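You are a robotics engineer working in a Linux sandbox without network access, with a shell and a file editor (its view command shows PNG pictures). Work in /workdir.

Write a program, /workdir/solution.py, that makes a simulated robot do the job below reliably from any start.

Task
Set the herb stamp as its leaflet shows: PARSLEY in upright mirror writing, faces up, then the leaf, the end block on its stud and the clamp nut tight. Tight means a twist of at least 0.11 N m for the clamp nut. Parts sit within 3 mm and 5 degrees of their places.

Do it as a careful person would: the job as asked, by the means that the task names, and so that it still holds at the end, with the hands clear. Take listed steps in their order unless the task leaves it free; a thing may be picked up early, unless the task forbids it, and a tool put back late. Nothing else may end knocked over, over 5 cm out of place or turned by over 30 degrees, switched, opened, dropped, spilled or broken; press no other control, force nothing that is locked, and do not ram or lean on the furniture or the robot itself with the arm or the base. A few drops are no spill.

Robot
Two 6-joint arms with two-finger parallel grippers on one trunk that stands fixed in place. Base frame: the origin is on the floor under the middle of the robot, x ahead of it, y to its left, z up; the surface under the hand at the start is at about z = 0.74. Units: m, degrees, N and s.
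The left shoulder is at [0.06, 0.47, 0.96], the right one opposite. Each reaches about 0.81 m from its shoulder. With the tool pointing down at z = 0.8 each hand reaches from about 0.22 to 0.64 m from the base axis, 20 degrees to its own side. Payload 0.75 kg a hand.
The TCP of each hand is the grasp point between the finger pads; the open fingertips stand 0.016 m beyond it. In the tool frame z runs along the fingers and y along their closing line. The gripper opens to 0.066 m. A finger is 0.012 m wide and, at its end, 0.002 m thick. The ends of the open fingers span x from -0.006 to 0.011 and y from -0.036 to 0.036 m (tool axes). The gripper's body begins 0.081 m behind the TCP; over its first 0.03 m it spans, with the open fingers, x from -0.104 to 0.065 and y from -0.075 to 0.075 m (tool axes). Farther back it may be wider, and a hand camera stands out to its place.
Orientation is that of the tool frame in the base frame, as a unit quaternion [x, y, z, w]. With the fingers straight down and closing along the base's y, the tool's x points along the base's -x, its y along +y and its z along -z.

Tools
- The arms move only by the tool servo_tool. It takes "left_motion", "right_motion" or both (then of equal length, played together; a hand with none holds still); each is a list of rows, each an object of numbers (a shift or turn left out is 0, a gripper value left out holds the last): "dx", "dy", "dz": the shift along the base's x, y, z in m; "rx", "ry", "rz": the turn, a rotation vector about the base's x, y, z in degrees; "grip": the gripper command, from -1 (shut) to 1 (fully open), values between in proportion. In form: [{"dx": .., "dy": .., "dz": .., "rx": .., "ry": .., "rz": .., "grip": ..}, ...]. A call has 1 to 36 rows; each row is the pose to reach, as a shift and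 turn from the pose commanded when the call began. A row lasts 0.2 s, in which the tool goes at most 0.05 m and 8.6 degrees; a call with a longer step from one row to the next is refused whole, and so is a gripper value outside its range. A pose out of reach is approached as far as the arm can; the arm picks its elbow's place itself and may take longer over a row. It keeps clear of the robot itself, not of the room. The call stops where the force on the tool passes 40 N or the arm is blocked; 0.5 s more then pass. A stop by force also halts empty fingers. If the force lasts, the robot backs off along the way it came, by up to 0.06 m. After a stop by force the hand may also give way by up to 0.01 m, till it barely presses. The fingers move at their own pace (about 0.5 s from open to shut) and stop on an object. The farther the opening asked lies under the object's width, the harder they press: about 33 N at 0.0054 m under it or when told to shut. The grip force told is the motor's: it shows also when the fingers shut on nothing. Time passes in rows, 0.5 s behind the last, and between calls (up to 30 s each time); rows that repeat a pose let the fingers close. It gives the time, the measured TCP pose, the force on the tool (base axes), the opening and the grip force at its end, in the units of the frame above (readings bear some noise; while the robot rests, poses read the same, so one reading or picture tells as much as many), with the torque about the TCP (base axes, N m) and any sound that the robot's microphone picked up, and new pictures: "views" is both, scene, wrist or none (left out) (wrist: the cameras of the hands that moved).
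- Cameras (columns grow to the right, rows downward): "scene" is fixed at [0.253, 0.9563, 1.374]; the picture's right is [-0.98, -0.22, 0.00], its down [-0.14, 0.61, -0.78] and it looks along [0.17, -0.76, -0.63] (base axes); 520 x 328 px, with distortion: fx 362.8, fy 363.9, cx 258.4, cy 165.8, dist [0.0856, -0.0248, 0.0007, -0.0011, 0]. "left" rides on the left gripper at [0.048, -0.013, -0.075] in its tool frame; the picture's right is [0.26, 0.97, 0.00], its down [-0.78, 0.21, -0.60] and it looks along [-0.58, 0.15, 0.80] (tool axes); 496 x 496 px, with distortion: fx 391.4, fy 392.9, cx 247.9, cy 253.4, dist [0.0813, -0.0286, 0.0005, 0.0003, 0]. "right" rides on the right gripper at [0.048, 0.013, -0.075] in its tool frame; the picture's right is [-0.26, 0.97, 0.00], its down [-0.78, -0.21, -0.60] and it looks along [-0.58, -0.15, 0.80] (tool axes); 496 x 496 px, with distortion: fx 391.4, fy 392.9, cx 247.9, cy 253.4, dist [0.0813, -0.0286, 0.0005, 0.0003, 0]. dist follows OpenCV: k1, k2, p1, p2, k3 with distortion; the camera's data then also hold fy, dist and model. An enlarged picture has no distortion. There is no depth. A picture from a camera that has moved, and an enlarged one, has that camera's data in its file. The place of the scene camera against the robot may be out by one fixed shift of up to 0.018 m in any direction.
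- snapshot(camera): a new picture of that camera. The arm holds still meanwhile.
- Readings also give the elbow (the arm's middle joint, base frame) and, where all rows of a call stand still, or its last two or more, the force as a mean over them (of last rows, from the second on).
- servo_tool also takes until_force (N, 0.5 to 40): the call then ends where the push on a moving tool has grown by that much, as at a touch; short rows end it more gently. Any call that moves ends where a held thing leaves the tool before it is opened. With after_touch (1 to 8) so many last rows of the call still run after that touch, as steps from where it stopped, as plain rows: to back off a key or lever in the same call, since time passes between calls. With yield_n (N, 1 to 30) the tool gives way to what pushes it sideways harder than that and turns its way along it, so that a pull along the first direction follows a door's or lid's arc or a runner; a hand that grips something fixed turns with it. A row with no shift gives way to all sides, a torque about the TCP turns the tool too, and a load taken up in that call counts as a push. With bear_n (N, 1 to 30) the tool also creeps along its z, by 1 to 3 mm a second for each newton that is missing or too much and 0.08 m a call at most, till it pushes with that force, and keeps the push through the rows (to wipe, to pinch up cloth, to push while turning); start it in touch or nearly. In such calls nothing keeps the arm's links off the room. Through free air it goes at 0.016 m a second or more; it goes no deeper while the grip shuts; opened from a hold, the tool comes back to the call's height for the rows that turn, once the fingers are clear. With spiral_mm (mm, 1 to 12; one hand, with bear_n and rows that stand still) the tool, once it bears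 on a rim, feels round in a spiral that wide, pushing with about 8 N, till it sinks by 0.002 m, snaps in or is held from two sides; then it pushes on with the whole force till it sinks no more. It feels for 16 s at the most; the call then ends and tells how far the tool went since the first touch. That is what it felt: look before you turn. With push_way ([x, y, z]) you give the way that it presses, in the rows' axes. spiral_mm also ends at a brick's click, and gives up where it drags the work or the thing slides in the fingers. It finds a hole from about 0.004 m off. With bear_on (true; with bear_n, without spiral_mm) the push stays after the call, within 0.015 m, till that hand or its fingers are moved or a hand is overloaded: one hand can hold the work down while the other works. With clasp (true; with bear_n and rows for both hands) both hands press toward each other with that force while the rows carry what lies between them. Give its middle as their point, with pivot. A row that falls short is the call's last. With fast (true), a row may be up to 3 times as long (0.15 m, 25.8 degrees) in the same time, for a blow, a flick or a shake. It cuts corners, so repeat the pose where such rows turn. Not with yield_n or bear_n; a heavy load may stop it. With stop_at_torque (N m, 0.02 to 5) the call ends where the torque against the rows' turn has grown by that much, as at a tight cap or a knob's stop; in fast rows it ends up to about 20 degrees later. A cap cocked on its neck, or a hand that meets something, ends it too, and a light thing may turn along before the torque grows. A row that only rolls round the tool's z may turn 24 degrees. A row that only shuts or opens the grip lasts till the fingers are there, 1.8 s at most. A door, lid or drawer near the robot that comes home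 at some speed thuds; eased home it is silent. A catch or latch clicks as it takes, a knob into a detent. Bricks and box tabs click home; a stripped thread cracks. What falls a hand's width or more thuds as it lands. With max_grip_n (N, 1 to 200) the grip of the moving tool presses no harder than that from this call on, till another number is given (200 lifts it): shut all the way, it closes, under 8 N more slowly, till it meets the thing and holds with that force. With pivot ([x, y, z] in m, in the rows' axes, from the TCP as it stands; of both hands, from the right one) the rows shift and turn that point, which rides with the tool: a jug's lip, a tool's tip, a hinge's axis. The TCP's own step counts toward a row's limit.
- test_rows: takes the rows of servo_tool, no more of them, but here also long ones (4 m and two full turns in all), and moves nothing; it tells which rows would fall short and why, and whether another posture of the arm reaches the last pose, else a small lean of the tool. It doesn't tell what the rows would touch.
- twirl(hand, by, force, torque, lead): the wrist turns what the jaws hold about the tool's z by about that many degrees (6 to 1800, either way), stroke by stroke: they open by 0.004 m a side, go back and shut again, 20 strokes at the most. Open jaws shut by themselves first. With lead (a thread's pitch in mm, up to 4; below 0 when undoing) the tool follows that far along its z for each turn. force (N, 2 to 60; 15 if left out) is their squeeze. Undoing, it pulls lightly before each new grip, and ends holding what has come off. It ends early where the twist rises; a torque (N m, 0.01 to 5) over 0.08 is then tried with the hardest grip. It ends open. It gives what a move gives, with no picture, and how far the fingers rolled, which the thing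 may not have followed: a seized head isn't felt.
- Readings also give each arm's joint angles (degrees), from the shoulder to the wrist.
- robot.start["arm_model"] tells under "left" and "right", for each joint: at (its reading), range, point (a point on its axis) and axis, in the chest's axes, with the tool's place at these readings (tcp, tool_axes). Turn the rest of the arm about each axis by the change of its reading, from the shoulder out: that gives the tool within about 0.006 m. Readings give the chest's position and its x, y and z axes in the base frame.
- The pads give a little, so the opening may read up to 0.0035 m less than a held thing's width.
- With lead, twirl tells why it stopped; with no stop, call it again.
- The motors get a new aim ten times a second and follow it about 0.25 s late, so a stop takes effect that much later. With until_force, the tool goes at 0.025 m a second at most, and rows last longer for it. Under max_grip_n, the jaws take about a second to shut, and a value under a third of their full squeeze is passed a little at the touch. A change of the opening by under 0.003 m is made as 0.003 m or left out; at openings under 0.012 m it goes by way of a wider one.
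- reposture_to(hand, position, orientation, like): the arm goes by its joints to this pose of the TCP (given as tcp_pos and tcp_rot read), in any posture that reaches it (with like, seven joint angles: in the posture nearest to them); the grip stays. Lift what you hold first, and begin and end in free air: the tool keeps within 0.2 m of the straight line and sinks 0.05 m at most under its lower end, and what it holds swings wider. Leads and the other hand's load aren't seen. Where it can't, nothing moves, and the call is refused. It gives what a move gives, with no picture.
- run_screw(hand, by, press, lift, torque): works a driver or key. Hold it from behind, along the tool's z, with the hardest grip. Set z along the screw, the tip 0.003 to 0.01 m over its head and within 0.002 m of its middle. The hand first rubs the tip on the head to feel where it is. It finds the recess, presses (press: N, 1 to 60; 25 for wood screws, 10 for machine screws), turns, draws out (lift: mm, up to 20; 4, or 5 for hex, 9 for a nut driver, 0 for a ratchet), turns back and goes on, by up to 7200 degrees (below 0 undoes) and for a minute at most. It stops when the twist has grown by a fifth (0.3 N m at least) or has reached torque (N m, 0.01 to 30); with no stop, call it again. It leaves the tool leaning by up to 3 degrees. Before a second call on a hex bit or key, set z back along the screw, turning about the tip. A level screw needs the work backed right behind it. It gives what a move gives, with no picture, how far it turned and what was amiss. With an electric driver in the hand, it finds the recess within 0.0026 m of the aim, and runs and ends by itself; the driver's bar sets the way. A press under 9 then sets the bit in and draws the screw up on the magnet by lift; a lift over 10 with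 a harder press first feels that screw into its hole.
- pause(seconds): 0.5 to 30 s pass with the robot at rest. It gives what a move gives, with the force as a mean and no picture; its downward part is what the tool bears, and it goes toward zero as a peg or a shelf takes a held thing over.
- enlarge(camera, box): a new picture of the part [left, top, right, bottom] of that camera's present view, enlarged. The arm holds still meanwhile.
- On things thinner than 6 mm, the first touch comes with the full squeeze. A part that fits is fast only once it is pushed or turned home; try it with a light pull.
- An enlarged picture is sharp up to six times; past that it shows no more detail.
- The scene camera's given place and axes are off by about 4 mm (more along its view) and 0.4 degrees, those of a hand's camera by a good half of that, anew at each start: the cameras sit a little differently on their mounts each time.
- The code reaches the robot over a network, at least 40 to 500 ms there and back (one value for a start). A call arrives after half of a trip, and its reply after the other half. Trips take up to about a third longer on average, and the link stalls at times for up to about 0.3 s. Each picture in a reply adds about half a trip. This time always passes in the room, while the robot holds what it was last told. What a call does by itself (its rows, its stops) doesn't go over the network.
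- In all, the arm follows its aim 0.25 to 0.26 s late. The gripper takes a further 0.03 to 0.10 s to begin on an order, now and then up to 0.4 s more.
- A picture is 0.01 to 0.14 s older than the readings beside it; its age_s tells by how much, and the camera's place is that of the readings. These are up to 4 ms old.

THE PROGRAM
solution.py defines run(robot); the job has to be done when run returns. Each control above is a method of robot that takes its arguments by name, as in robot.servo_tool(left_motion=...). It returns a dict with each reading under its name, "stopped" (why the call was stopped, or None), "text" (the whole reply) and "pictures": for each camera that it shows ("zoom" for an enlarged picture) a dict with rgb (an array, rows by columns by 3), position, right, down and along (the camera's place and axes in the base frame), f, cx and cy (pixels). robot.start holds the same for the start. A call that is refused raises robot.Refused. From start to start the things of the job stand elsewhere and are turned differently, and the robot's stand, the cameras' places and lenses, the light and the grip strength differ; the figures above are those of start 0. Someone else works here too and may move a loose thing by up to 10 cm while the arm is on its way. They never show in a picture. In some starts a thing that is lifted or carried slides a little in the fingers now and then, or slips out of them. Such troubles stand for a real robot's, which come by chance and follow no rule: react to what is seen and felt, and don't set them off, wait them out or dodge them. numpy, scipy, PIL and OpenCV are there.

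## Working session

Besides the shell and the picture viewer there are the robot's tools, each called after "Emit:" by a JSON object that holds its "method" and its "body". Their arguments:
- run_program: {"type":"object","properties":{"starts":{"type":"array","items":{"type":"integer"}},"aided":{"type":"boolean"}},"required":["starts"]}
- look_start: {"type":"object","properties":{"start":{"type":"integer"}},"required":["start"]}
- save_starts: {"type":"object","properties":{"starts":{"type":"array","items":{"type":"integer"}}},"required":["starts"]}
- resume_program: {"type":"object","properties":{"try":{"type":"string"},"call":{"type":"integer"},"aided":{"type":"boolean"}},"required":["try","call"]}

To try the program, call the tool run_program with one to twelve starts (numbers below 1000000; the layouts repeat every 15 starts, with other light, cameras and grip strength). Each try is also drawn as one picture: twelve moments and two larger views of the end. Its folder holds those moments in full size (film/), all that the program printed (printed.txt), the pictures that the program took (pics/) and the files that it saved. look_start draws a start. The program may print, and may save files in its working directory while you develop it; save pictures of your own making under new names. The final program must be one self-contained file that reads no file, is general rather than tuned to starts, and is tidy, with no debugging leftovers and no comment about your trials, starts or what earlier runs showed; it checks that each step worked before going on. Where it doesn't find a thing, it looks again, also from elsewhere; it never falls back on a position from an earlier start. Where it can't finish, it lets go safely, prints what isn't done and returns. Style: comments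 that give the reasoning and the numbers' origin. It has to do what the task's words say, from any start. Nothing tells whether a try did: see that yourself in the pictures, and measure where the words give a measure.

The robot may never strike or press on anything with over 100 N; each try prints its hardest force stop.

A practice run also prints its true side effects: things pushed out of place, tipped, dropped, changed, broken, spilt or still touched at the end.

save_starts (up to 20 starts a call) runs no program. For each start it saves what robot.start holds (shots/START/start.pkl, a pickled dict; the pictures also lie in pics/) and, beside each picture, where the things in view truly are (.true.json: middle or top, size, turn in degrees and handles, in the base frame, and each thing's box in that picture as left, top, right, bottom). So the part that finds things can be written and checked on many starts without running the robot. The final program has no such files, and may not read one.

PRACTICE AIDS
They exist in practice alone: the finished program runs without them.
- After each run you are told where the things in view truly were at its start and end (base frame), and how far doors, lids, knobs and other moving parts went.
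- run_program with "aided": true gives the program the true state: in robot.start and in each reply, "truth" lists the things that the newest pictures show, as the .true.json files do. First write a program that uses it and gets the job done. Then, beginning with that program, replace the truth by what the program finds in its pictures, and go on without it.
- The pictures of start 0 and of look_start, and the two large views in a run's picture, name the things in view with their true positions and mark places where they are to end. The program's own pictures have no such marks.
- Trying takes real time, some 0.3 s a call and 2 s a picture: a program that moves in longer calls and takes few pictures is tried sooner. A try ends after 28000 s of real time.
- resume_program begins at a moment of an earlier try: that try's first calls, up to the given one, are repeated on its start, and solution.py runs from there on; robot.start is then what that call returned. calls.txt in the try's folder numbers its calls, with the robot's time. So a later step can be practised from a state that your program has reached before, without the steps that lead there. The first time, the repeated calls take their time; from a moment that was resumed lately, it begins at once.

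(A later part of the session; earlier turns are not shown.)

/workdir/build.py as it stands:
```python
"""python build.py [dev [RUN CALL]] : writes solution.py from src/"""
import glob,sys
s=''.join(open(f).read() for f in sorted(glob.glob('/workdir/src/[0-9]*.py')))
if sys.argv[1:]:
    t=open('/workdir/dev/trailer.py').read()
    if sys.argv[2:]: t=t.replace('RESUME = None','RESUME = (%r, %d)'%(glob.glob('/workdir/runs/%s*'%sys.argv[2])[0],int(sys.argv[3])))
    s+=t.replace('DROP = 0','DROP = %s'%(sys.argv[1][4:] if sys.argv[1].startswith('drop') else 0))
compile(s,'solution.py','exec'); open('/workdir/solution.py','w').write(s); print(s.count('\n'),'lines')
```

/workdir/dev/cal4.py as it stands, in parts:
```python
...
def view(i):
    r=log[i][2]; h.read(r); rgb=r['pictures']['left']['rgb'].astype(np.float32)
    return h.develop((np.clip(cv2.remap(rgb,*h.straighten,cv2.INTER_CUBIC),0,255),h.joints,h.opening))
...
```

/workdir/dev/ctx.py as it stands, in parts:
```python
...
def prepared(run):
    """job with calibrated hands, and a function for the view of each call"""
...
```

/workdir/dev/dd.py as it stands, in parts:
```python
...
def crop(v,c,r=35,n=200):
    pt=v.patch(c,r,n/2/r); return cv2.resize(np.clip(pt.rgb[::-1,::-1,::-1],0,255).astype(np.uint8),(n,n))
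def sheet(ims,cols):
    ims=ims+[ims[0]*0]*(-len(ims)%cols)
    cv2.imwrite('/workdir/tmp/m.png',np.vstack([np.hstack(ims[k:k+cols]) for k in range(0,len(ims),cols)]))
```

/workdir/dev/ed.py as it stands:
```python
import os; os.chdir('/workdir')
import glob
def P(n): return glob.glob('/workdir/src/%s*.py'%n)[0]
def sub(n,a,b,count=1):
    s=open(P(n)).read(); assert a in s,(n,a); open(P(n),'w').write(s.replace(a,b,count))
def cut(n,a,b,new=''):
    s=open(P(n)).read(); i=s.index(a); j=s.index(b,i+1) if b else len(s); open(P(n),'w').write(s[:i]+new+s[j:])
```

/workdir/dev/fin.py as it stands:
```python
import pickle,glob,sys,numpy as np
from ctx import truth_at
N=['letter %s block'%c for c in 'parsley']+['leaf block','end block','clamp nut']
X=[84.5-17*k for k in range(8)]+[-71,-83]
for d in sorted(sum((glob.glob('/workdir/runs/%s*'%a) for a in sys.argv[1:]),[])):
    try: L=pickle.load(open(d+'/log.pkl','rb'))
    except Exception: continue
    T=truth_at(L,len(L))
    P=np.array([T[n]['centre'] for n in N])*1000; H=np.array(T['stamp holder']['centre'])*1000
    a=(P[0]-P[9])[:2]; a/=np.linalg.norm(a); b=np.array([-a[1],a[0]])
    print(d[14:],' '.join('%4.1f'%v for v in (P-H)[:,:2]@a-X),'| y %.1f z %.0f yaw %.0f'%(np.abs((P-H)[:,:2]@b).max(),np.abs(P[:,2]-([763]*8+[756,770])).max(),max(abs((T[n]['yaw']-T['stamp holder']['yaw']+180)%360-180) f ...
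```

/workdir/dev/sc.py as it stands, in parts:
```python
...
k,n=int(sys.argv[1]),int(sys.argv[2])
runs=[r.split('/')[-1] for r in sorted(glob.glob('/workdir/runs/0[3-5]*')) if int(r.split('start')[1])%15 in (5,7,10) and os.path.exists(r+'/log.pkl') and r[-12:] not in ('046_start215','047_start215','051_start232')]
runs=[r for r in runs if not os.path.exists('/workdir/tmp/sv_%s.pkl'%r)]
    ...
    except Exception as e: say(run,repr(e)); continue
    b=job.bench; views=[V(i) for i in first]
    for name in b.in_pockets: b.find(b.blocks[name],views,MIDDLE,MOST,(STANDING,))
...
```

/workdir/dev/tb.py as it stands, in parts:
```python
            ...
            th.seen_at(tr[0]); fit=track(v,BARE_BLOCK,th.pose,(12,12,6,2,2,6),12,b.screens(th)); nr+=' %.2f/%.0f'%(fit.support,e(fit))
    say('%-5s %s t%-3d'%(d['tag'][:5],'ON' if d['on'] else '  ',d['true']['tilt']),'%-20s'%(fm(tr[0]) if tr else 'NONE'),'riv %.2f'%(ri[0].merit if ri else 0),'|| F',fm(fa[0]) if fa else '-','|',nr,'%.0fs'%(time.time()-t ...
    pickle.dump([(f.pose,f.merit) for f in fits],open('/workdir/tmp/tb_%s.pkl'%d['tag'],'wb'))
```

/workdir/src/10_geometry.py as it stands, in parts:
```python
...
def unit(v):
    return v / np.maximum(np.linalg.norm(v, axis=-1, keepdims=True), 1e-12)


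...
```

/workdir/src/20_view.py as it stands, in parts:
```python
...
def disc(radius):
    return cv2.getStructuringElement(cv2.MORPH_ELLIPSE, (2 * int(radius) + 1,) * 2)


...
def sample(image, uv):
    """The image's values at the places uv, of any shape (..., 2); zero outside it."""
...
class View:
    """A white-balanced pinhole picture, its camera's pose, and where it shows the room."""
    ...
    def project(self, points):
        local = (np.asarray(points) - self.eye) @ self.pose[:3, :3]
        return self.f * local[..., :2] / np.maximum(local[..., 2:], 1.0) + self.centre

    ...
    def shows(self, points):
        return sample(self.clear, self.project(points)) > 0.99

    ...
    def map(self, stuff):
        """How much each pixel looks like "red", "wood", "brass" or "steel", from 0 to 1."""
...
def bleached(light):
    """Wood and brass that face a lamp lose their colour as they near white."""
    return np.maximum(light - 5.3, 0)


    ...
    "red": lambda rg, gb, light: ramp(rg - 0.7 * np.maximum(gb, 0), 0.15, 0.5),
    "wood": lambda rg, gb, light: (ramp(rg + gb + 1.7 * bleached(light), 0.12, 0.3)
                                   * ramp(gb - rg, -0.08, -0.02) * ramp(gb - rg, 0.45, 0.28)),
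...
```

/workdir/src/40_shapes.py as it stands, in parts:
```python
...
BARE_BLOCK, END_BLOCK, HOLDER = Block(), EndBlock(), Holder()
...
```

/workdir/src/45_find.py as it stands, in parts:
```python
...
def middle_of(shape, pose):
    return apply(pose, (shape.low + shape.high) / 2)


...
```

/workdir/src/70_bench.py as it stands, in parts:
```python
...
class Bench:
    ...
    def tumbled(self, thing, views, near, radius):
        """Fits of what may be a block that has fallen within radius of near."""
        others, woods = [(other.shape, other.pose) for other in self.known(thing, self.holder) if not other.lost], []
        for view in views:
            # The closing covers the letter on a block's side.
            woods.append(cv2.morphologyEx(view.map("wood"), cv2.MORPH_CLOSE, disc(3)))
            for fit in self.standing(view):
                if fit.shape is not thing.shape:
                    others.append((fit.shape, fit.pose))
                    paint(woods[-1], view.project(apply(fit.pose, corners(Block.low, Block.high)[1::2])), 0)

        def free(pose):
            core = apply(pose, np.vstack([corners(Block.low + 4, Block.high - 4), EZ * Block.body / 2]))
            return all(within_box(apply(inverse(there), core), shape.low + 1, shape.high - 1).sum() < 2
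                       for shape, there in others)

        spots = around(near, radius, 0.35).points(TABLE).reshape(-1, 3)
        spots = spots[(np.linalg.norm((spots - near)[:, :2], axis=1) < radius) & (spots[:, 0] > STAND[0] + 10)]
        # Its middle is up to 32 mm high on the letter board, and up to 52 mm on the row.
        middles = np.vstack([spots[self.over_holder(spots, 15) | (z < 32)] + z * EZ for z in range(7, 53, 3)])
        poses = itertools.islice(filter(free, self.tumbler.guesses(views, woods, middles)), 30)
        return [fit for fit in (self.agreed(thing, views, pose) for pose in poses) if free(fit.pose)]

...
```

Emit:
{"method": "run_program", "body": {"starts": [232,235,245,202,220,215], "aided": true}}

```text
start 232: the program ran to its end; ended at 1376 s after 482 calls; force stops 0; side effects: none; picture: runs/053_start232/film.png
truly, at the start (base frame, m): stamp holder middle [0.564, -0.29, 0.758], turned 82.0 degrees; letter e block middle [0.331, -0.143, 0.755], turned 56.0 degrees; letter s block middle [0.471, 0.164, 0.751], turned 70.0 degrees; letter a block middle [0.523, -0.143, 0.755], turned -93.0 degrees; letter p block middle [0.579, -0.133, 0.755], turned 1.0 degrees; leaf block middle [0.651, 0.208, 0.755], turned 134.0 degrees; letter y block middle [0.38, -0.125, 0.755], turned -43.0 degrees; letter r block middle [0.473, -0.216, 0.755], turned -145.0 degrees; letter l block middle [0.449, -0.077, 0.755], turned -6.0 degrees; end block middle [0.429, -0.374, 0.748], turned 29.0 degrees; clamp nut middle [0.436, -0.308, 0.746], turned 119.0 degrees; thumb nut middle [0.444, -0.52, 0.747], turned -90.0 degrees; thumb nut middle [0.514, -0.51, 0.747], turned -90.0 degrees; press screw middle [0.619,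 -0.51, 0.776], turned -90.0 degrees; screw holder middle [0.619, -0.51, 0.757], turned -90.0 degrees; herb marker middle [0.659, -0.215, 0.743], turned -86.0 degrees
truly, at the end (base frame, m): stamp holder middle [0.532, -0.287, 0.758], turned 93.0 degrees; letter e block middle [0.533, -0.288, 0.763], turned 92.0 degrees; letter s block middle [0.531, -0.254, 0.763], turned 92.0 degrees; letter a block middle [0.53, -0.22, 0.763], turned 92.0 degrees; letter p block middle [0.528, -0.203, 0.763], turned 92.0 degrees; leaf block middle [0.534, -0.322, 0.763], turned 93.0 degrees; letter y block middle [0.533, -0.305, 0.763], turned 92.0 degrees; letter r block middle [0.53, -0.237, 0.763], turned 92.0 degrees; letter l block middle [0.532, -0.271, 0.763], turned 92.0 degrees; end block middle [0.535, -0.358, 0.756], turned 92.0 degrees; clamp nut middle [0.536, -0.37, 0.77], turned -165.0 degrees; bridge bar middle [0.439, -0.655, 0.746], turned -87.0 degrees; thumb nut middle [0.444, -0.52, 0.747], turned -90.0 degrees; thumb nut middle [0.514, -0.51, 0.747], turned -90.0 degrees; press screw middle [0.619, -0.51, 0.776], turned -90.0 degrees; clover die middle [0.459, -0.89, 0.747], turned -90.0 degrees
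The stamp is set, and the clamp nut took a twist of 0.24 N m.
calls 483 sim 1376 real 784 cpu 184

start 235: the program ran to its end; ended at 1225 s after 508 calls; force stops 0; side effects: none; picture: runs/053_start235/film.png
truly, at the start (base frame, m): stamp holder middle [0.488, -0.074, 0.758], turned -111.0 degrees; letter e block middle [0.583, 0.059, 0.755], turned -146.0 degrees; letter s block middle [0.684, 0.329, 0.755], turned 134.0 degrees; letter a block middle [0.455, 0.059, 0.755], turned -130.0 degrees; letter p block middle [0.51, 0.098, 0.755], turned 87.0 degrees; leaf block middle [0.62, 0.437, 0.755], turned 81.0 degrees; letter y block middle [0.344, 0.015, 0.755], turned -140.0 degrees; letter r block middle [0.657, 0.24, 0.755], turned -44.0 degrees; letter l block middle [0.656, 0.188, 0.751], turned -85.0 degrees; end block middle [0.348, 0.27, 0.748], turned -163.0 degrees; clamp nut middle [0.396, 0.079, 0.746], turned -176.0 degrees; thumb nut middle [0.444, -0.32, 0.747], turned -90.0 degrees; letter f block middle [0.487, 0.313, 0.763], turned -90.0 degrees; thumb nut middle [0.514, -0.31, 0.747], turned -90.0 degrees; letter t block middle [0.539, 0.229, 0.763], turned -90.0 degrees; letter board middle [0.539, 0.25, 0.746], turned -90.0 degrees
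truly, at the end (base frame, m): stamp holder middle [0.371, 0.028, 0.758], turned -146.0 degrees; letter e block middle [0.372, 0.029, 0.763], turned -146.0 degrees; letter s block middle [0.344, 0.01, 0.763], turned -146.0 degrees; letter a block middle [0.315, -0.009, 0.763], turned -146.0 degrees; letter p block middle [0.301, -0.019, 0.763], turned -146.0 degrees; leaf block middle [0.4, 0.048, 0.763], turned -146.0 degrees; letter y block middle [0.386, 0.038, 0.763], turned -146.0 degrees; letter r block middle [0.329, 0.0, 0.763], turned -146.0 degrees; letter l block middle [0.358, 0.019, 0.763], turned -146.0 degrees; end block middle [0.431, 0.068, 0.756], turned -147.0 degrees; clamp nut middle [0.44, 0.074, 0.77], turned 31.0 degrees; ribbon die middle [0.449, -0.61, 0.747], turned -90.0 degrees; clover die middle [0.459, -0.69, 0.747], turned -90.0 degrees; bridge bar middle [0.439, -0.455, 0.746], turned -87.0 degrees; square die middle [0.464, -0.77, 0.747], turned -90.0 degrees; piston middle [0.541, -0.655, 0.753], turned -90.0 degrees
The stamp is set, and the clamp nut took a twist of 0.19 N m.
calls 509 sim 1225 real 765 cpu 171

start 245: the program ran to its end; ended at 1030 s after 423 calls; force stops 0; side effects: none; picture: runs/053_start245/film.png
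truly, at the start (base frame, m): stamp holder middle [0.545, -0.002, 0.758], turned -95.0 degrees; letter e block middle [0.343, 0.355, 0.755], turned -5.0 degrees; letter s block middle [0.333, 0.13, 0.755], turned -160.0 degrees; letter a block middle [0.681, 0.263, 0.755], turned -127.0 degrees; letter p block middle [0.518, 0.226, 0.755], turned -151.0 degrees; leaf block middle [0.447, 0.036, 0.755], turned 129.0 degrees; letter y block middle [0.347, 0.178, 0.755], turned 163.0 degrees; letter r block middle [0.417, 0.351, 0.755], turned 3.0 degrees; letter l block middle [0.581, 0.153, 0.748], turned 35.0 degrees; end block middle [0.395, 0.293, 0.748], turned -35.0 degrees; clamp nut middle [0.487, -0.136, 0.746], turned -166.0 degrees; letter t block middle [0.539, 0.329, 0.763], turned -90.0 degrees; letter f block middle [0.487, 0.413, 0.763], turned -90.0 degrees; letter board middle [0.539, 0.35, 0.746], turned -90.0 degrees; thumb nut middle [0.444, -0.22, 0.747], turned -90.0 degrees; letter v block middle [0.591, 0.287, 0.763], turned -90.0 degrees
truly, at the end (base frame, m): stamp holder middle [0.47, 0.093, 0.758], turned -132.0 degrees; letter e block middle [0.47, 0.094, 0.763], turned -132.0 degrees; letter s block middle [0.447, 0.068, 0.763], turned -132.0 degrees; letter a block middle [0.424, 0.043, 0.763], turned -132.0 degrees; letter p block middle [0.413, 0.031, 0.763], turned -132.0 degrees; leaf block middle [0.493, 0.12, 0.763], turned -133.0 degrees; letter y block middle [0.481, 0.106, 0.763], turned -132.0 degrees; letter r block middle [0.436, 0.056, 0.763], turned -132.0 degrees; letter l block middle [0.459, 0.081, 0.763], turned -132.0 degrees; end block middle [0.517, 0.146, 0.756], turned -133.0 degrees; clamp nut middle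 [0.525, 0.155, 0.77], turned 47.0 degrees; clover die middle [0.459, -0.59, 0.747], turned -90.0 degrees; ribbon die middle [0.449, -0.51, 0.747], turned -90.0 degrees; square die middle [0.464, -0.67, 0.747], turned -90.0 degrees; piston middle [0.541, -0.555, 0.753], turned -90.0 degrees; bridge bar middle [0.439, -0.355, 0.746], turned -87.0 degrees
The stamp is set, and the clamp nut took a twist of 0.24 N m.
calls 424 sim 1030 real 677 cpu 138

start 202: the program ran to its end; ended at 1247 s after 468 calls; force stops 0; side effects: none; picture: runs/053_start202/film.png
truly, at the start (base frame, m): stamp holder middle [0.564, -0.29, 0.758], turned 82.0 degrees; letter e block middle [0.331, -0.143, 0.755], turned 56.0 degrees; letter s block middle [0.471, 0.164, 0.751], turned 70.0 degrees; letter a block middle [0.523, -0.143, 0.755], turned -93.0 degrees; letter p block middle [0.579, -0.133, 0.755], turned 1.0 degrees; leaf block middle [0.651, 0.208, 0.755], turned 134.0 degrees; letter y block middle [0.38, -0.125, 0.755], turned -43.0 degrees; letter r block middle [0.473, -0.216, 0.755], turned -145.0 degrees; letter l block middle [0.449, -0.077, 0.755], turned -6.0 degrees; end block middle [0.429, -0.374, 0.748], turned 29.0 degrees; clamp nut middle [0.436, -0.308, 0.746], turned 119.0 degrees; letter f block middle [0.487, 0.113, 0.763], turned -90.0 degrees; thumb nut middle [0.444, -0.52, 0.747], turned -90.0 degrees; letter t block middle [0.539, 0.029, 0.763], turned -90.0 degrees; letter board middle [0.539, 0.05, 0.746], turned -90.0 degrees; thumb nut middle [0.514, -0.51, 0.747], turned -90.0 degrees
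truly, at the end (base frame, m): stamp holder middle [0.532, -0.29, 0.758], turned 92.0 degrees; letter e block middle [0.532, -0.291, 0.763], turned 92.0 degrees; letter s block middle [0.531, -0.257, 0.763], turned 92.0 degrees; letter a block middle [0.53, -0.223, 0.763], turned 92.0 degrees; letter p block middle [0.529, -0.206, 0.763], turned 92.0 degrees; leaf block middle [0.534, -0.327, 0.763], turned 93.0 degrees; letter y block middle [0.533, -0.308, 0.763], turned 93.0 degrees; letter r block middle [0.531, -0.24, 0.763], turned 92.0 degrees; letter l block middle [0.531, -0.274, 0.763], turned 92.0 degrees; end block middle [0.535, -0.361, 0.756], turned 92.0 degrees; clamp nut middle [0.536, -0.373, 0.77], turned -163.0 degrees; bridge bar middle [0.439, -0.655, 0.746], turned -87.0 degrees; thumb nut middle [0.444, -0.52, 0.747], turned -90.0 degrees; thumb nut middle [0.514, -0.51, 0.747], turned -90.0 degrees; ribbon die middle [0.449, -0.81, 0.747], turned -90.0 degrees; press screw middle [0.619, -0.51, 0.776], turned -90.0 degrees
The stamp is set, and the clamp nut took a twist of 0.19 N m.
calls 469 sim 1246 real 711 cpu 130

start 220: the program ran to its end; ended at 1425 s after 556 calls; force stops 0; side effects: none; picture: runs/053_start220/film.png
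truly, at the start (base frame, m): stamp holder middle [0.488, -0.074, 0.758], turned -111.0 degrees; letter e block middle [0.583, 0.059, 0.755], turned -146.0 degrees; letter s block middle [0.684, 0.329, 0.755], turned 134.0 degrees; letter a block middle [0.455, 0.059, 0.755], turned -130.0 degrees; letter p block middle [0.51, 0.098, 0.755], turned 87.0 degrees; leaf block middle [0.62, 0.437, 0.755], turned 81.0 degrees; letter y block middle [0.344, 0.015, 0.755], turned -140.0 degrees; letter r block middle [0.657, 0.24, 0.755], turned -44.0 degrees; letter l block middle [0.656, 0.188, 0.751], turned -85.0 degrees; end block middle [0.348, 0.27, 0.748], turned -163.0 degrees; clamp nut middle [0.396, 0.079, 0.746], turned -176.0 degrees; thumb nut middle [0.444, -0.32, 0.747], turned -90.0 degrees; thumb nut middle [0.514, -0.31, 0.747], turned -90.0 degrees; press screw middle [0.619, -0.31, 0.776], turned -90.0 degrees; screw holder middle [0.619, -0.31, 0.757], turned -90.0 degrees; herb marker middle [0.659, -0.015, 0.743], turned -86.0 degrees
truly, at the end (base frame, m): stamp holder middle [0.375, 0.025, 0.758], turned -148.0 degrees; letter e block middle [0.376, 0.026, 0.763], turned -148.0 degrees; letter s block middle [0.347, 0.008, 0.763], turned -148.0 degrees; letter a block middle [0.318, -0.01, 0.763], turned -148.0 degrees; letter p block middle [0.304, -0.02, 0.763], turned -148.0 degrees; leaf block middle [0.405, 0.043, 0.763], turned -148.0 degrees; letter y block middle [0.39, 0.035, 0.763], turned -148.0 degrees; letter r block middle [0.333, -0.002, 0.763], turned -148.0 degrees; letter l block middle [0.361, 0.017, 0.763], turned -148.0 degrees; end block middle [0.436, 0.063, 0.756], turned -148.0 degrees; clamp nut middle [0.446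, 0.069, 0.77], turned 5.0 degrees; ribbon die middle [0.449, -0.61, 0.747], turned -90.0 degrees; clover die middle [0.459, -0.69, 0.747], turned -90.0 degrees; bridge bar middle [0.439, -0.455, 0.746], turned -87.0 degrees; square die middle [0.464, -0.77, 0.747], turned -90.0 degrees; piston middle [0.541, -0.655, 0.753], turned -90.0 degrees
The stamp is set, and the clamp nut took a twist of 0.25 N m.
calls 557 sim 1424 real 866 cpu 214

start 215: the program ran to its end; ended at 1118 s after 438 calls; force stops 0; side effects: none; picture: runs/053_start215/film.png
truly, at the start (base frame, m): stamp holder middle [0.545, -0.002, 0.758], turned -95.0 degrees; letter e block middle [0.343, 0.355, 0.755], turned -5.0 degrees; letter s block middle [0.333, 0.13, 0.755], turned -160.0 degrees; letter a block middle [0.681, 0.263, 0.755], turned -127.0 degrees; letter p block middle [0.518, 0.226, 0.755], turned -151.0 degrees; leaf block middle [0.447, 0.036, 0.755], turned 129.0 degrees; letter y block middle [0.347, 0.178, 0.755], turned 163.0 degrees; letter r block middle [0.417, 0.351, 0.755], turned 3.0 degrees; letter l block middle [0.581, 0.153, 0.748], turned 35.0 degrees; end block middle [0.395, 0.293, 0.748], turned -36.0 degrees; clamp nut middle [0.487, -0.136, 0.746], turned -166.0 degrees; letter t block middle [0.539, 0.329, 0.763], turned -90.0 degrees; letter f block middle [0.487, 0.413, 0.763], turned -90.0 degrees; letter board middle [0.539, 0.35, 0.746], turned -90.0 degrees; letter v block middle [0.591, 0.287, 0.763], turned -90.0 degrees; letter b block middle [0.591, 0.371, 0.763], turned -90.0 degrees
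truly, at the end (base frame, m): stamp holder middle [0.418, 0.136, 0.758], turned -94.0 degrees; letter e block middle [0.418, 0.137, 0.763], turned -94.0 degrees; letter s block middle [0.416, 0.103, 0.763], turned -94.0 degrees; letter a block middle [0.414, 0.069, 0.763], turned -94.0 degrees; letter p block middle [0.412, 0.052, 0.763], turned -94.0 degrees; leaf block middle [0.42, 0.171, 0.763], turned -94.0 degrees; letter y block middle [0.419, 0.154, 0.763], turned -94.0 degrees; letter r block middle [0.415, 0.086, 0.763], turned -94.0 degrees; letter l block middle [0.417, 0.12, 0.763], turned -94.0 degrees; end block middle [0.422, 0.207, 0.756], turned -94.0 degrees; clamp nut middle [0.423, 0.219, 0.77], turned 91.0 degrees; clover die middle [0.459, -0.59, 0.747], turned -90.0 degrees; square die middle [0.464, -0.67, 0.747], turned -90.0 degrees; piston middle [0.541, -0.555, 0.753], turned -90.0 degrees; letter f block middle [0.487, 0.413, 0.763], turned -90.0 degrees; extruder barrel middle [0.629, -0.52, 0.78], turned -90.0 degrees
The stamp is set, and the clamp nut took a twist of 0.16 N m.
calls 439 sim 1118 real 720 cpu 148
```

```bash
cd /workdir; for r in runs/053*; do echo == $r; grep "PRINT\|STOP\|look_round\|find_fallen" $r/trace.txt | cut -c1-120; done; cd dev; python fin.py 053
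```

```text
== runs/053_start202
  36   find_fallen S (15) 610.00 0.68
  36    look_round S [474.1 162.5 750. ] 40 0.68
 167    STOP stopped in row 19 (left hand): the held thing left the tool; the commanded pose is now the measured one
 167 PRINT Trouble: stopped in row 19 (left hand): the held thing left the tool; the commanded pose is now the measured 
 168   PRINT Looking for the S
 168   look_round S [351.9  20.7 809.9] 200
 207   PRINT Looking for the S
 207   look_round S [393.  -45.3 756.2] 200
 455     STOP stopped in row 2 (right hand): the torque grew by the amount asked; the commanded pose is now the measured
 465 PRINT The stamp is set, and the clamp nut took a twist of 0.19 N m.
 468 PRINT calls 469 sim 1246 real 711 cpu 130
== runs/053_start215
  43   find_fallen L (16) 610.00 0.68
  43    look_round L [588.9 158.  748.8] 40 0.68
 198   PRINT Looking for the L
 198   look_round L [488.3 132.  756. ] 200
 315    STOP stopped in row 8 (right hand): the held thing left the tool; the commanded pose is now the measured one
 315 PRINT Trouble: stopped in row 8 (right hand): the held thing left the tool; the commanded pose is now the measured 
 316   PRINT Looking for the clamp nut
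 316   look_round clamp nut [455.3 -87.6 804.7] 200
 426     STOP stopped in row 17 (left hand): the torque grew by the amount asked; the commanded pose is now the measured
 435 PRINT The stamp is set, and the clamp nut took a twist of 0.16 N m.
 438 PRINT calls 439 sim 1118 real 720 cpu 148
== runs/053_start220
  43   find_fallen L (15) 610.00 0.68
  43    look_round L [661.6 184.6 750.7] 40 0.68
 181     STOP stopped in row 4 (left hand): the held thing left the tool; the commanded pose is now the measured one
 181 PRINT Trouble: stopped in row 4 (left hand): the held thing left the tool; the commanded pose is now the measured o
 182   PRINT Looking for the R
 182   look_round R [569.6 403.6 813.9] 200
 209 PRINT Trouble: something is in the hand's way
 229   PRINT Looking for the R
 229   look_round R [471.4 403.8 753. ] 200
 306   PRINT Looking for the L
 306   look_round L [392.1 212.2 750.8] 200
 332   PRINT Looking for the L
 332   look_round L [391.8 211.6 753.1] 200
 415 PRINT Trouble: the leaf lies otherwise than it seemed to
 544     STOP stopped in row 6 (left hand): the torque grew by the amount asked; the commanded pose is now the measured 
 552 PRINT The stamp is set, and the clamp nut took a twist of 0.25 N m.
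 556 PRINT calls 557 sim 1424 real 866 cpu 214
== runs/053_start232
  36   find_fallen S (15) 610.00 0.68
  36    look_round S [ 654.9 -151.3  758.6] 40 0.68
  46    look_round S [ 752.2 -463.2  752.7] 40 0.68
  56    look_round S [ 746.6 -302.9  763.7] 40 0.68
  64   PRINT Looking for the S
  99     find_fallen S (16) 610.00 0.68
  99      look_round S [477.9 164.7 747.3] 40 0.68
 233   PRINT Looking for the S
 233   look_round S [328.2   3.7 755.9] 200
 471     STOP stopped in row 2 (right hand): the torque grew by the amount asked; the commanded pose is now the measured
 479 PRINT The stamp is set, and the clamp nut took a twist of 0.24 N m.
 482 PRINT calls 483 sim 1376 real 784 cpu 184
== runs/053_start235
  45   find_fallen L (15) 610.00 0.68
  45    look_round L [662.2 185.7 749.6] 40 0.68
 247   PRINT Looking for the L
 247   look_round L [408.1 228.2 750.5] 200
 273   PRINT Looking for the L
 273   look_round L [391.6 212.1 753.1] 200
 494     STOP stopped in row 3 (left hand): the torque grew by the amount asked; the commanded pose is now the measured 
 504 PRINT The stamp is set, and the clamp nut took a twist of 0.19 N m.
 508 PRINT calls 509 sim 1225 real 765 cpu 171
== runs/053_start245
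  44   find_fallen L (16) 610.00 0.68
  44    look_round L [585.6 152.3 751.7] 40 0.68
 106   PRINT Looking for the L
 106   look_round L [441.4 179.7 755.6] 200
 410     STOP stopped in row 5 (left hand): the torque grew by the amount asked; the commanded pose is now the measured 
 419 PRINT The stamp is set, and the clamp nut took a twist of 0.24 N m.
 423 PRINT calls 424 sim 1030 real 677 cpu 138
053_start202 -0.4 -0.5 -0.5 -0.5 -0.5 -0.5 -0.5 -2.6 -0.1 -0.1 | y 1.1 z 0 yaw 1
053_start215 -0.3 -0.4 -0.4 -0.4 -0.5 -0.5 -0.5 -0.6 -0.1 -0.1 | y 0.7 z 0 yaw 0
053_start220 -0.4 -0.6 -0.6 -0.7 -0.4 -0.9 -0.5 -0.5 -0.9 -0.5 | y 0.7 z 0 yaw 0
053_start232 -0.4 -0.5 -0.5 -0.5 -0.5 -0.5 -0.5 -0.6 -0.1 -0.1 | y 1.2 z 0 yaw 1
053_start235 -0.2 -0.4 -0.0 -1.1 -0.7 -0.9 -0.5 -0.7 -1.1  0.1 | y 0.5 z 0 yaw 1
053_start245 -0.3  0.4 -0.3  0.5 -0.2 -0.2  0.5 -1.0  0.2  0.1 | y 1.0 z 0 yaw 1
```

```bash
cd /workdir/dev; sed -i "s/glob.glob('\/workdir\/runs\/0\[3-5\]\*')/glob.glob('\/workdir\/runs\/053*')/" sc.py; cat > t9.py <<'EOF'
from dd import *
job,L,first,V=prepared('053_start232'); b=job.bench; views=[V(i) for i in first if i<=36]; c=np.array([471,164,751.])
vs=[v for v in views if v.shows(c)][:6]; ims=[]
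row=[crop(v,c) for v in vs]; ims+=row+[row[0]*0]*(6-len(row)); row=[]
for v in vs:
    w=View(np.dstack([cv2.morphologyEx(v.map("wood"), cv2.MORPH_CLOSE, disc(3))*255]*3),v.f,v.centre,v.pose,v.clear); row.append(crop(w,c))
    say('top',sample(v.rgb,v.project(c+(4,4,11))).round(),'table',np.median(v.rgb[v.clear>0],0).round(),'way',unit(v.eye-c).round(2))
ims+=row+[row[0]*0]*(6-len(row)); sheet(ims,6)
for f in sorted(b.tumbled(b.blocks['S'],views,c,40),key=lambda f:-f.merit)[:4]: say(f.merit,middle_of(BARE_BLOCK,f.pose).round())
EOF
OMP_NUM_THREADS=1 timeout 500 python t9.py
```

```text
top [215. 224. 220.] table [158. 158. 165.] way [-0.34 -0.17  0.92]
top [233. 240. 227.] table [184. 187. 195.] way [-0.5   0.02  0.87]
0.7045734193180015 [471. 164. 752.]
0.6999869099540532 [478. 164. 754.]
0.694040785846112 [473. 164. 749.]
0.6207271158618128 [481. 163. 754.]
```

View /workdir/tmp/m.png

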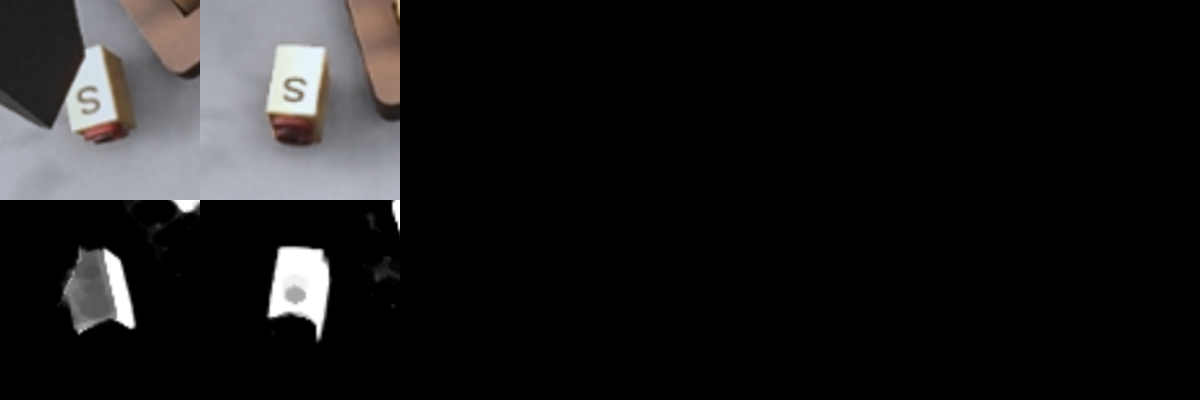

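```bash
cd /workdir/dev; cat > _e.py <<'EOF'
from ed import *
sub('20','rg + gb + 1.7 * bleached(light)','rg + gb + 2.2 * bleached(light)')
sub('70','''            woods.append(cv2.morphologyEx(view.map("wood"), cv2.MORPH_CLOSE, disc(3)))''','''            woods.append(cv2.morphologyEx(np.maximum(view.map("wood"), view.map("red")), cv2.MORPH_CLOSE, disc(3)))''')
sub('70','middles)), 30)','middles)), 60)')
EOF
python _e.py
sed -i "s/views=\[V(i) for i in first\]/views=[V(i) for i in first if i<=int([l for l in open(glob.glob('\/workdir\/runs\/'+run)[0]+'\/trace.txt') if 'find_fallen' in l][0].split()[0])]/" sc.py
export OMP_NUM_THREADS=1; (timeout 500 python sc.py 0 2 > ../tmp/o0.txt 2>&1 &  timeout 500 python sc.py 1 2 > ../tmp/o1.txt 2>&1; wait); cat ../tmp/o0.txt ../tmp/o1.txt
sed -i "s/say('%-5s %s t%-3d'%(d\['tag'\]\[:5\]/say('rank',len([f for f in fa if not tr or f.merit>tr[0].merit]),'%-5s %s t%-3d'%(d['tag'][:5]/" tb.py
nohup python tb.py 0 2 sv > ../tmp/o0.txt 2>&1 &
nohup python tb.py 1 2 sv > ../tmp/o1.txt 2>&1 &
```

```text
053_start202 ['S'] ([0.471, 0.164, 0.751], 90) 15
053_start220 ['L'] ([0.656, 0.188, 0.751], 90) 18
053_start235 ['L'] ([0.656, 0.188, 0.751], 90) 18
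053_start215 ['L'] ([0.581, 0.153, 0.748], 90) 18
053_start232 ['S'] ([0.471, 0.164, 0.751], 90) 15
053_start245 ['L'] ([0.581, 0.153, 0.748], 90) 18
```

```bash
cd /workdir/dev; sleep 200; cat ../tmp/o0.txt ../tmp/o1.txt; pgrep -af tb.py
```

```text
rank 0 142      t90  m0.85 e5 t96 z-5     riv 0.78 || F m0.51 e387 t89 z-4 |  54s
rank 0 155      t90  m0.74 e4 t90 z1      riv 0.52 || F m0.55 e600 t177 z0 |  53s
rank 0 172      t90  m0.73 e2 t91 z-0     riv 0.63 || F m0.53 e684 t55 z-5 |  33s
rank 0 205      t90  m0.75 e6 t89 z1      riv 0.57 || F m0.49 e259 t139 z-3 |  43s
rank 0 217      t90  m0.86 e2 t92 z-2     riv 0.63 || F m0.60 e359 t91 z-4 |  35s
rank 0 230      t90  m0.77 e6 t89 z3      riv 0.00 || F m0.51 e53 t91 z-5 |  39s
rank 1 235      t90  m0.55 e8 t88 z-0     riv 0.41 || F m0.56 e457 t140 z6 |  70s
rank 0 247      t90  m0.82 e2 t91 z-1     riv 0.65 || F m0.65 e447 t96 z-5 |  36s
rank 0 260      t90  m0.78 e4 t89 z1      riv 0.57 || F m0.56 e600 t176 z0 |  51s
rank 0 265      t90  m0.84 e7 t89 z-1     riv 0.72 || F m0.53 e246 t92 z-6 |  44s
rank 0 215      t90  m0.70 e9 t93 z0      riv 0.48 || F m0.56 e603 t75 z1 |  61s
rank 0 232      t90  m0.75 e8 t144 z-7    riv 0.71 || F m0.54 e362 t90 z4 |  48s
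rank 0 245      t90  m0.66 e6 t94 z2      riv 0.00 || F m0.61 e51 t93 z-1 |  46s
rank 0 145      t90  m0.78 e7 t89 z-1     riv 0.51 || F m0.54 e257 t136 z-0 |  36s
rank 0 170      t90  m0.77 e8 t94 z-2     riv 0.59 || F m0.63 e602 t177 z-0 |  43s
rank 0 202      t90  m0.76 e4 t91 z-1     riv 0.61 || F m0.53 e685 t173 z0 |  48s
rank 0 215      t90  m0.66 e5 t94 z1      riv 0.44 || F m0.56 e600 t168 z2 |  98s
rank 0 220      t90  m0.62 e4 t89 z-0     riv 0.39 || F m0.60 e454 t141 z0 |  66s
rank 0 232      t90  m0.75 e2 t88 z1      riv 0.67 || F m0.57 e469 t88 z-1 |  73s
rank 0 245      t90  m0.67 e6 t90 z2      riv 0.00 || F m0.63 e52 t93 z-2 |  55s
rank 0 250      t90  m0.80 e6 t89 z-1     riv 0.51 || F m0.61 e375 t85 z43 |  51s
rank 0 262      t90  m0.76 e4 t91 z3      riv 0.71 || F m0.54 e674 t132 z14 |  26s
rank 0 202      t90  m0.79 e2 t90 z-0     riv 0.61 || F m0.55 e684 t56 z-5 |  53s
rank 0 220      t90  m0.58 e6 t88 z-0     riv 0.40 || F m0.54 e454 t133 z-1 |  66s
rank 0 235      t90  m0.73 e7 t89 z-2     riv 0.43 || F m0.58 e456 t140 z3 |  63s
```

```bash
cd /workdir; python build.py drop0.5; cp -r src snap/src_054
```

```text
2585 lines
```

Emit:
{"method": "run_program", "body": {"starts": [266,267,268,269,271,273], "aided": true}}

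```text
start 266: the program ran to its end; ended at 3102 s after 996 calls; force stops 0; side effects: none; picture: runs/054_start266/film.png
truly, at the start (base frame, m): stamp holder middle [0.517, 0.083, 0.758], turned 9.0 degrees; letter e block middle [0.465, 0.446, 0.755], turned 178.0 degrees; letter s block middle [0.367, 0.085, 0.755], turned -170.0 degrees; letter a block middle [0.768, 0.329, 0.755], turned -155.0 degrees; letter p block middle [0.37, 0.192, 0.755], turned -2.0 degrees; leaf block middle [0.405, 0.243, 0.755], turned 146.0 degrees; letter y block middle [0.638, 0.162, 0.755], turned 153.0 degrees; letter r block middle [0.685, 0.176, 0.755], turned 121.0 degrees; letter l block middle [0.452, 0.328, 0.755], turned 66.0 degrees; end block middle [0.432, -0.015, 0.748], turned 52.0 degrees; clamp nut middle [0.608, -0.041, 0.746], turned -44.0 degrees; thumb nut middle [0.494, -0.27, 0.747], turned -90.0 degrees; letter f block middle [0.537, 0.363, 0.763], turned -90.0 degrees; thumb nut middle [0.564, -0.26, 0.747], turned -90.0 degrees; letter t block middle [0.589, 0.279, 0.763], turned -90.0 degrees; letter board middle [0.589, 0.3, 0.746], turned -90.0 degrees
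truly, at the end (base frame, m): stamp holder middle [0.371, 0.068, 0.758], turned 61.0 degrees; letter e block middle [0.371, 0.067, 0.763], turned 60.0 degrees; letter s block middle [0.387, 0.097, 0.763], turned 60.0 degrees; letter a block middle [0.404, 0.126, 0.763], turned 60.0 degrees; letter p block middle [0.412, 0.141, 0.763], turned 61.0 degrees; leaf block middle [0.344, 0.028, 0.765], turned -90.0 degrees; letter y block middle [0.36, 0.053, 0.764], turned 59.0 degrees; letter r block middle [0.395, 0.112, 0.763], turned 60.0 degrees; letter l block middle [0.379, 0.082, 0.763], turned 60.0 degrees; end block middle [0.296, 0.026, 0.751], turned 45.0 degrees; clamp nut middle [0.608, -0.041, 0.746], turned -44.0 degrees; ribbon die middle [0.499, -0.56, 0.747], turned -90.0 degrees; clover die middle [0.509, -0.64, 0.747], turned -90.0 degrees; square die middle [0.514, -0.72, 0.747], turned -90.0 degrees; bridge bar middle [0.489, -0.405, 0.746], turned -87.0 degrees; piston middle [0.591, -0.605, 0.753], turned -90.0 degrees
Not done, as too much went wrong. Still to be set: E, Y, leaf, end block, clamp nut
calls 997 sim 3101 real 1301 cpu 314

start 267: the program ran to its end; ended at 3395 s after 1228 calls; force stops 0; side effects: none; picture: runs/054_start267/film.png
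truly, at the start (base frame, m): stamp holder middle [0.545, -0.031, 0.758], turned -92.0 degrees; letter e block middle [0.662, 0.234, 0.755], turned 157.0 degrees; letter s block middle [0.454, 0.025, 0.755], turned 63.0 degrees; letter a block middle [0.455, -0.022, 0.755], turned -20.0 degrees; letter p block middle [0.341, 0.15, 0.755], turned -166.0 degrees; leaf block middle [0.323, 0.034, 0.755], turned 169.0 degrees; letter y block middle [0.606, 0.086, 0.755], turned 65.0 degrees; letter r block middle [0.509, 0.433, 0.755], turned -37.0 degrees; letter l block middle [0.546, 0.135, 0.755], turned -133.0 degrees; end block middle [0.325, -0.056, 0.748], turned 37.0 degrees; clamp nut middle [0.485, 0.109, 0.746], turned -81.0 degrees; letter f block middle [0.487, 0.313, 0.763], turned -90.0 degrees; letter t block middle [0.539, 0.229, 0.763], turned -90.0 degrees; letter board middle [0.539, 0.25, 0.746], turned -90.0 degrees; letter b block middle [0.591, 0.271, 0.763], turned -90.0 degrees; letter v block middle [0.591, 0.187, 0.763], turned -90.0 degrees
truly, at the end (base frame, m): stamp holder middle [0.452, -0.189, 0.758], turned -94.0 degrees; letter e block middle [0.452, -0.188, 0.763], turned -95.0 degrees; letter s block middle [0.449, -0.222, 0.763], turned -95.0 degrees; letter a block middle [0.446, -0.256, 0.763], turned -95.0 degrees; letter p block middle [0.445, -0.273, 0.763], turned -94.0 degrees; leaf block middle [0.47, -0.15, 0.767], turned -96.0 degrees; letter y block middle [0.453, -0.168, 0.763], turned -95.0 degrees; letter r block middle [0.448, -0.239, 0.763], turned -95.0 degrees; letter l block middle [0.45, -0.205, 0.763], turned -95.0 degrees; end block middle [0.325, -0.056, 0.748], turned 37.0 degrees; clamp nut middle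 [0.485, 0.109, 0.746], turned -81.0 degrees; ribbon die middle [0.449, -0.61, 0.747], turned -90.0 degrees; clover die middle [0.459, -0.69, 0.747], turned -90.0 degrees; bridge bar middle [0.439, -0.455, 0.746], turned -87.0 degrees; square die middle [0.464, -0.77, 0.747], turned -90.0 degrees; piston middle [0.541, -0.655, 0.753], turned -90.0 degrees
Not done, as too much went wrong. Still to be set: leaf, end block, clamp nut
calls 1229 sim 3395 real 1739 cpu 643

start 268: the program ran to its end; ended at 1990 s after 770 calls; force stops 0; side effects: none; picture: runs/054_start268/film.png
truly, at the start (base frame, m): stamp holder middle [0.496, -0.101, 0.758], turned -26.0 degrees; letter e block middle [0.784, 0.43, 0.755], turned -92.0 degrees; letter s block middle [0.553, 0.041, 0.755], turned -45.0 degrees; letter a block middle [0.784, 0.367, 0.755], turned 99.0 degrees; letter p block middle [0.65, 0.107, 0.755], turned 170.0 degrees; leaf block middle [0.461, 0.216, 0.755], turned 66.0 degrees; letter y block middle [0.508, 0.238, 0.755], turned -39.0 degrees; letter r block middle [0.656, 0.429, 0.755], turned -40.0 degrees; letter l block middle [0.453, 0.283, 0.755], turned 162.0 degrees; end block middle [0.604, 0.162, 0.748], turned 34.0 degrees; clamp nut middle [0.492, 0.109, 0.746], turned -133.0 degrees
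truly, at the end (base frame, m): stamp holder middle [0.365, 0.026, 0.758], turned 29.0 degrees; letter e block middle [0.365, 0.025, 0.763], turned 29.0 degrees; letter s block middle [0.395, 0.042, 0.763], turned 29.0 degrees; letter a block middle [0.424, 0.058, 0.763], turned 29.0 degrees; letter p block middle [0.439, 0.067, 0.763], turned 29.0 degrees; leaf block middle [0.335, 0.009, 0.763], turned 29.0 degrees; letter y block middle [0.35, 0.017, 0.763], turned 29.0 degrees; letter r block middle [0.409, 0.05, 0.763], turned 29.0 degrees; letter l block middle [0.38, 0.034, 0.763], turned 29.0 degrees; end block middle [0.304, -0.009, 0.756], turned 29.0 degrees; clamp nut middle [0.293, -0.015, 0.77], turned 123.0 degrees; ribbon die middle [0.549, -0.56, 0.747], turned -90.0 degrees; clover die middle [0.559, -0.64, 0.747], turned -90.0 degrees; square die middle [0.564, -0.72, 0.747], turned -90.0 degrees; bridge bar middle [0.539, -0.405, 0.746], turned -87.0 degrees; piston middle [0.641, -0.605, 0.753], turned -90.0 degrees
The stamp is set, and the clamp nut took a twist of 0.23 N m.
calls 771 sim 1989 real 919 cpu 182

start 269: the program ran to its end; ended at 3745 s after 1346 calls; force stops 0; side effects: none; picture: runs/054_start269/film.png
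truly, at the start (base frame, m): stamp holder middle [0.385, 0.156, 0.758], turned 12.0 degrees; letter e block middle [0.388, 0.281, 0.755], turned -21.0 degrees; letter s block middle [0.356, 0.364, 0.755], turned -32.0 degrees; letter a block middle [0.67, 0.465, 0.755], turned 136.0 degrees; letter p block middle [0.632, 0.219, 0.755], turned 3.0 degrees; leaf block middle [0.402, 0.0, 0.755], turned -46.0 degrees; letter y block middle [0.598, 0.116, 0.755], turned -146.0 degrees; letter r block middle [0.295, 0.294, 0.755], turned -87.0 degrees; letter l block middle [0.558, 0.041, 0.755], turned 83.0 degrees; end block middle [0.464, 0.036, 0.748], turned 72.0 degrees; clamp nut middle [0.437, -0.075, 0.746], turned 36.0 degrees; letter f block middle [0.487, 0.413, 0.763], turned -90.0 degrees; letter t block middle [0.539, 0.329, 0.763], turned -90.0 degrees; letter board middle [0.539, 0.35, 0.746], turned -90.0 degrees; letter b block middle [0.591, 0.371, 0.763], turned -90.0 degrees; letter v block middle [0.591, 0.287, 0.763], turned -90.0 degrees
truly, at the end (base frame, m): stamp holder middle [0.393, 0.158, 0.758], turned 12.0 degrees; letter e block middle [0.392, 0.158, 0.763], turned 12.0 degrees; letter s block middle [0.425, 0.165, 0.763], turned 12.0 degrees; letter a block middle [0.459, 0.172, 0.763], turned 13.0 degrees; letter p block middle [0.475, 0.176, 0.763], turned 13.0 degrees; leaf block middle [0.402, 0.0, 0.755], turned -46.0 degrees; letter y block middle [0.376, 0.151, 0.764], turned 12.0 degrees; letter r block middle [0.442, 0.169, 0.763], turned 13.0 degrees; letter l block middle [0.409, 0.162, 0.763], turned 13.0 degrees; end block middle [0.464, 0.036, 0.748], turned 72.0 degrees; clamp nut middle [0.437, -0.075, 0.746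], turned 36.0 degrees; clover die middle [0.459, -0.59, 0.747], turned -90.0 degrees; ribbon die middle [0.449, -0.51, 0.747], turned -90.0 degrees; square die middle [0.464, -0.67, 0.747], turned -90.0 degrees; letter f block middle [0.487, 0.413, 0.763], turned -90.0 degrees; piston middle [0.541, -0.555, 0.753], turned -90.0 degrees
Not done, as too much went wrong. Still to be set: Y, leaf, end block, clamp nut
calls 1347 sim 3745 real 2548 cpu 1380

start 271: the program ran to its end; ended at 2040 s after 781 calls; force stops 0; side effects: none; picture: runs/054_start271/film.png
truly, at the start (base frame, m): stamp holder middle [0.491, 0.045, 0.758], turned 6.0 degrees; letter e block middle [0.579, 0.122, 0.755], turned -44.0 degrees; letter s block middle [0.414, 0.149, 0.755], turned -45.0 degrees; letter a block middle [0.346, 0.181, 0.755], turned 143.0 degrees; letter p block middle [0.403, 0.108, 0.755], turned 11.0 degrees; leaf block middle [0.528, 0.117, 0.755], turned -3.0 degrees; letter y block middle [0.662, 0.36, 0.755], turned 97.0 degrees; letter r block middle [0.416, 0.255, 0.755], turned 37.0 degrees; letter l block middle [0.481, -0.085, 0.755], turned 95.0 degrees; end block middle [0.429, -0.041, 0.748], turned -166.0 degrees; clamp nut middle [0.466, -0.145, 0.746], turned 164.0 degrees; letter f block middle [0.487, 0.313, 0.763], turned -90.0 degrees; letter t block middle [0.539, 0.229, 0.763], turned -90.0 degrees; letter board middle [0.539, 0.25, 0.746], turned -90.0 degrees; letter b block middle [0.591, 0.271, 0.763], turned -90.0 degrees; letter v block middle [0.591, 0.187, 0.763], turned -90.0 degrees
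truly, at the end (base frame, m): stamp holder middle [0.354, 0.072, 0.758], turned 25.0 degrees; letter e block middle [0.353, 0.072, 0.763], turned 25.0 degrees; letter s block middle [0.384, 0.086, 0.763], turned 25.0 degrees; letter a block middle [0.415, 0.1, 0.763], turned 25.0 degrees; letter p block middle [0.43, 0.108, 0.763], turned 25.0 degrees; leaf block middle [0.322, 0.057, 0.763], turned 26.0 degrees; letter y block middle [0.338, 0.064, 0.763], turned 25.0 degrees; letter r block middle [0.4, 0.093, 0.763], turned 25.0 degrees; letter l block middle [0.369, 0.079, 0.763], turned 25.0 degrees; end block middle [0.29, 0.042, 0.756], turned 25.0 degrees; clamp nut middle [0.279, 0.037, 0.77], turned -22.0 degrees; ribbon die middle [0.449, -0.61, 0.747], turned -90.0 degrees; clover die middle [0.459, -0.69, 0.747], turned -90.0 degrees; bridge bar middle [0.439, -0.455, 0.746], turned -87.0 degrees; square die middle [0.464, -0.77, 0.747], turned -90.0 degrees; piston middle [0.541, -0.655, 0.753], turned -90.0 degrees
The stamp is set, and the clamp nut took a twist of 0.21 N m.
calls 782 sim 2039 real 954 cpu 191

start 273: the program ran to its end; ended at 1213 s after 445 calls; force stops 0; side effects: none; picture: runs/054_start273/film.png
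truly, at the start (base frame, m): stamp holder middle [0.373, -0.034, 0.758], turned 15.0 degrees; letter e block middle [0.77, 0.401, 0.755], turned 93.0 degrees; letter s block middle [0.582, 0.122, 0.755], turned 75.0 degrees; letter a block middle [0.657, 0.107, 0.755], turned 134.0 degrees; letter p block middle [0.564, 0.057, 0.755], turned 13.0 degrees; leaf block middle [0.429, 0.321, 0.755], turned -29.0 degrees; letter y block middle [0.354, 0.199, 0.755], turned 16.0 degrees; letter r block middle [0.706, 0.337, 0.755], turned -153.0 degrees; letter l block middle [0.378, 0.324, 0.755], turned -140.0 degrees; end block middle [0.399, 0.106, 0.748], turned -77.0 degrees; clamp nut middle [0.564, 0.174, 0.746], turned -60.0 degrees; letter f block middle [0.537, 0.363, 0.763], turned -90.0 degrees; letter t block middle [0.589, 0.279, 0.763], turned -90.0 degrees; letter board middle [0.589, 0.3, 0.746], turned -90.0 degrees; letter b block middle [0.641, 0.321, 0.763], turned -90.0 degrees; letter v block middle [0.641, 0.237, 0.763], turned -90.0 degrees
truly, at the end (base frame, m): stamp holder middle [0.362, 0.048, 0.758], turned 29.0 degrees; letter e block middle [0.77, 0.401, 0.755], turned 93.0 degrees; letter s block middle [0.582, 0.122, 0.755], turned 75.0 degrees; letter a block middle [0.489, 0.127, 0.755], turned 41.0 degrees; letter p block middle [0.197, 0.162, 0.748], turned 77.0 degrees; leaf block middle [0.429, 0.321, 0.755], turned -29.0 degrees; letter y block middle [0.354, 0.199, 0.755], turned 16.0 degrees; letter r block middle [0.285, 0.057, 0.755], turned -128.0 degrees; letter l block middle [0.379, 0.324, 0.755], turned -139.0 degrees; end block middle [0.441, 0.19, 0.748], turned -80.0 degrees; clamp nut middle [0.564, 0.174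, 0.746], turned -60.0 degrees; ribbon die middle [0.499, -0.56, 0.747], turned -90.0 degrees; clover die middle [0.509, -0.64, 0.747], turned -90.0 degrees; square die middle [0.514, -0.72, 0.747], turned -90.0 degrees; piston middle [0.591, -0.605, 0.753], turned -90.0 degrees; letter f block middle [0.537, 0.363, 0.763], turned -90.0 degrees
Not done, as the holder is nowhere to be seen. Still to be set: A, R, S, L, E, Y, leaf, end block, clamp nut
calls 446 sim 1213 real 609 cpu 162
```

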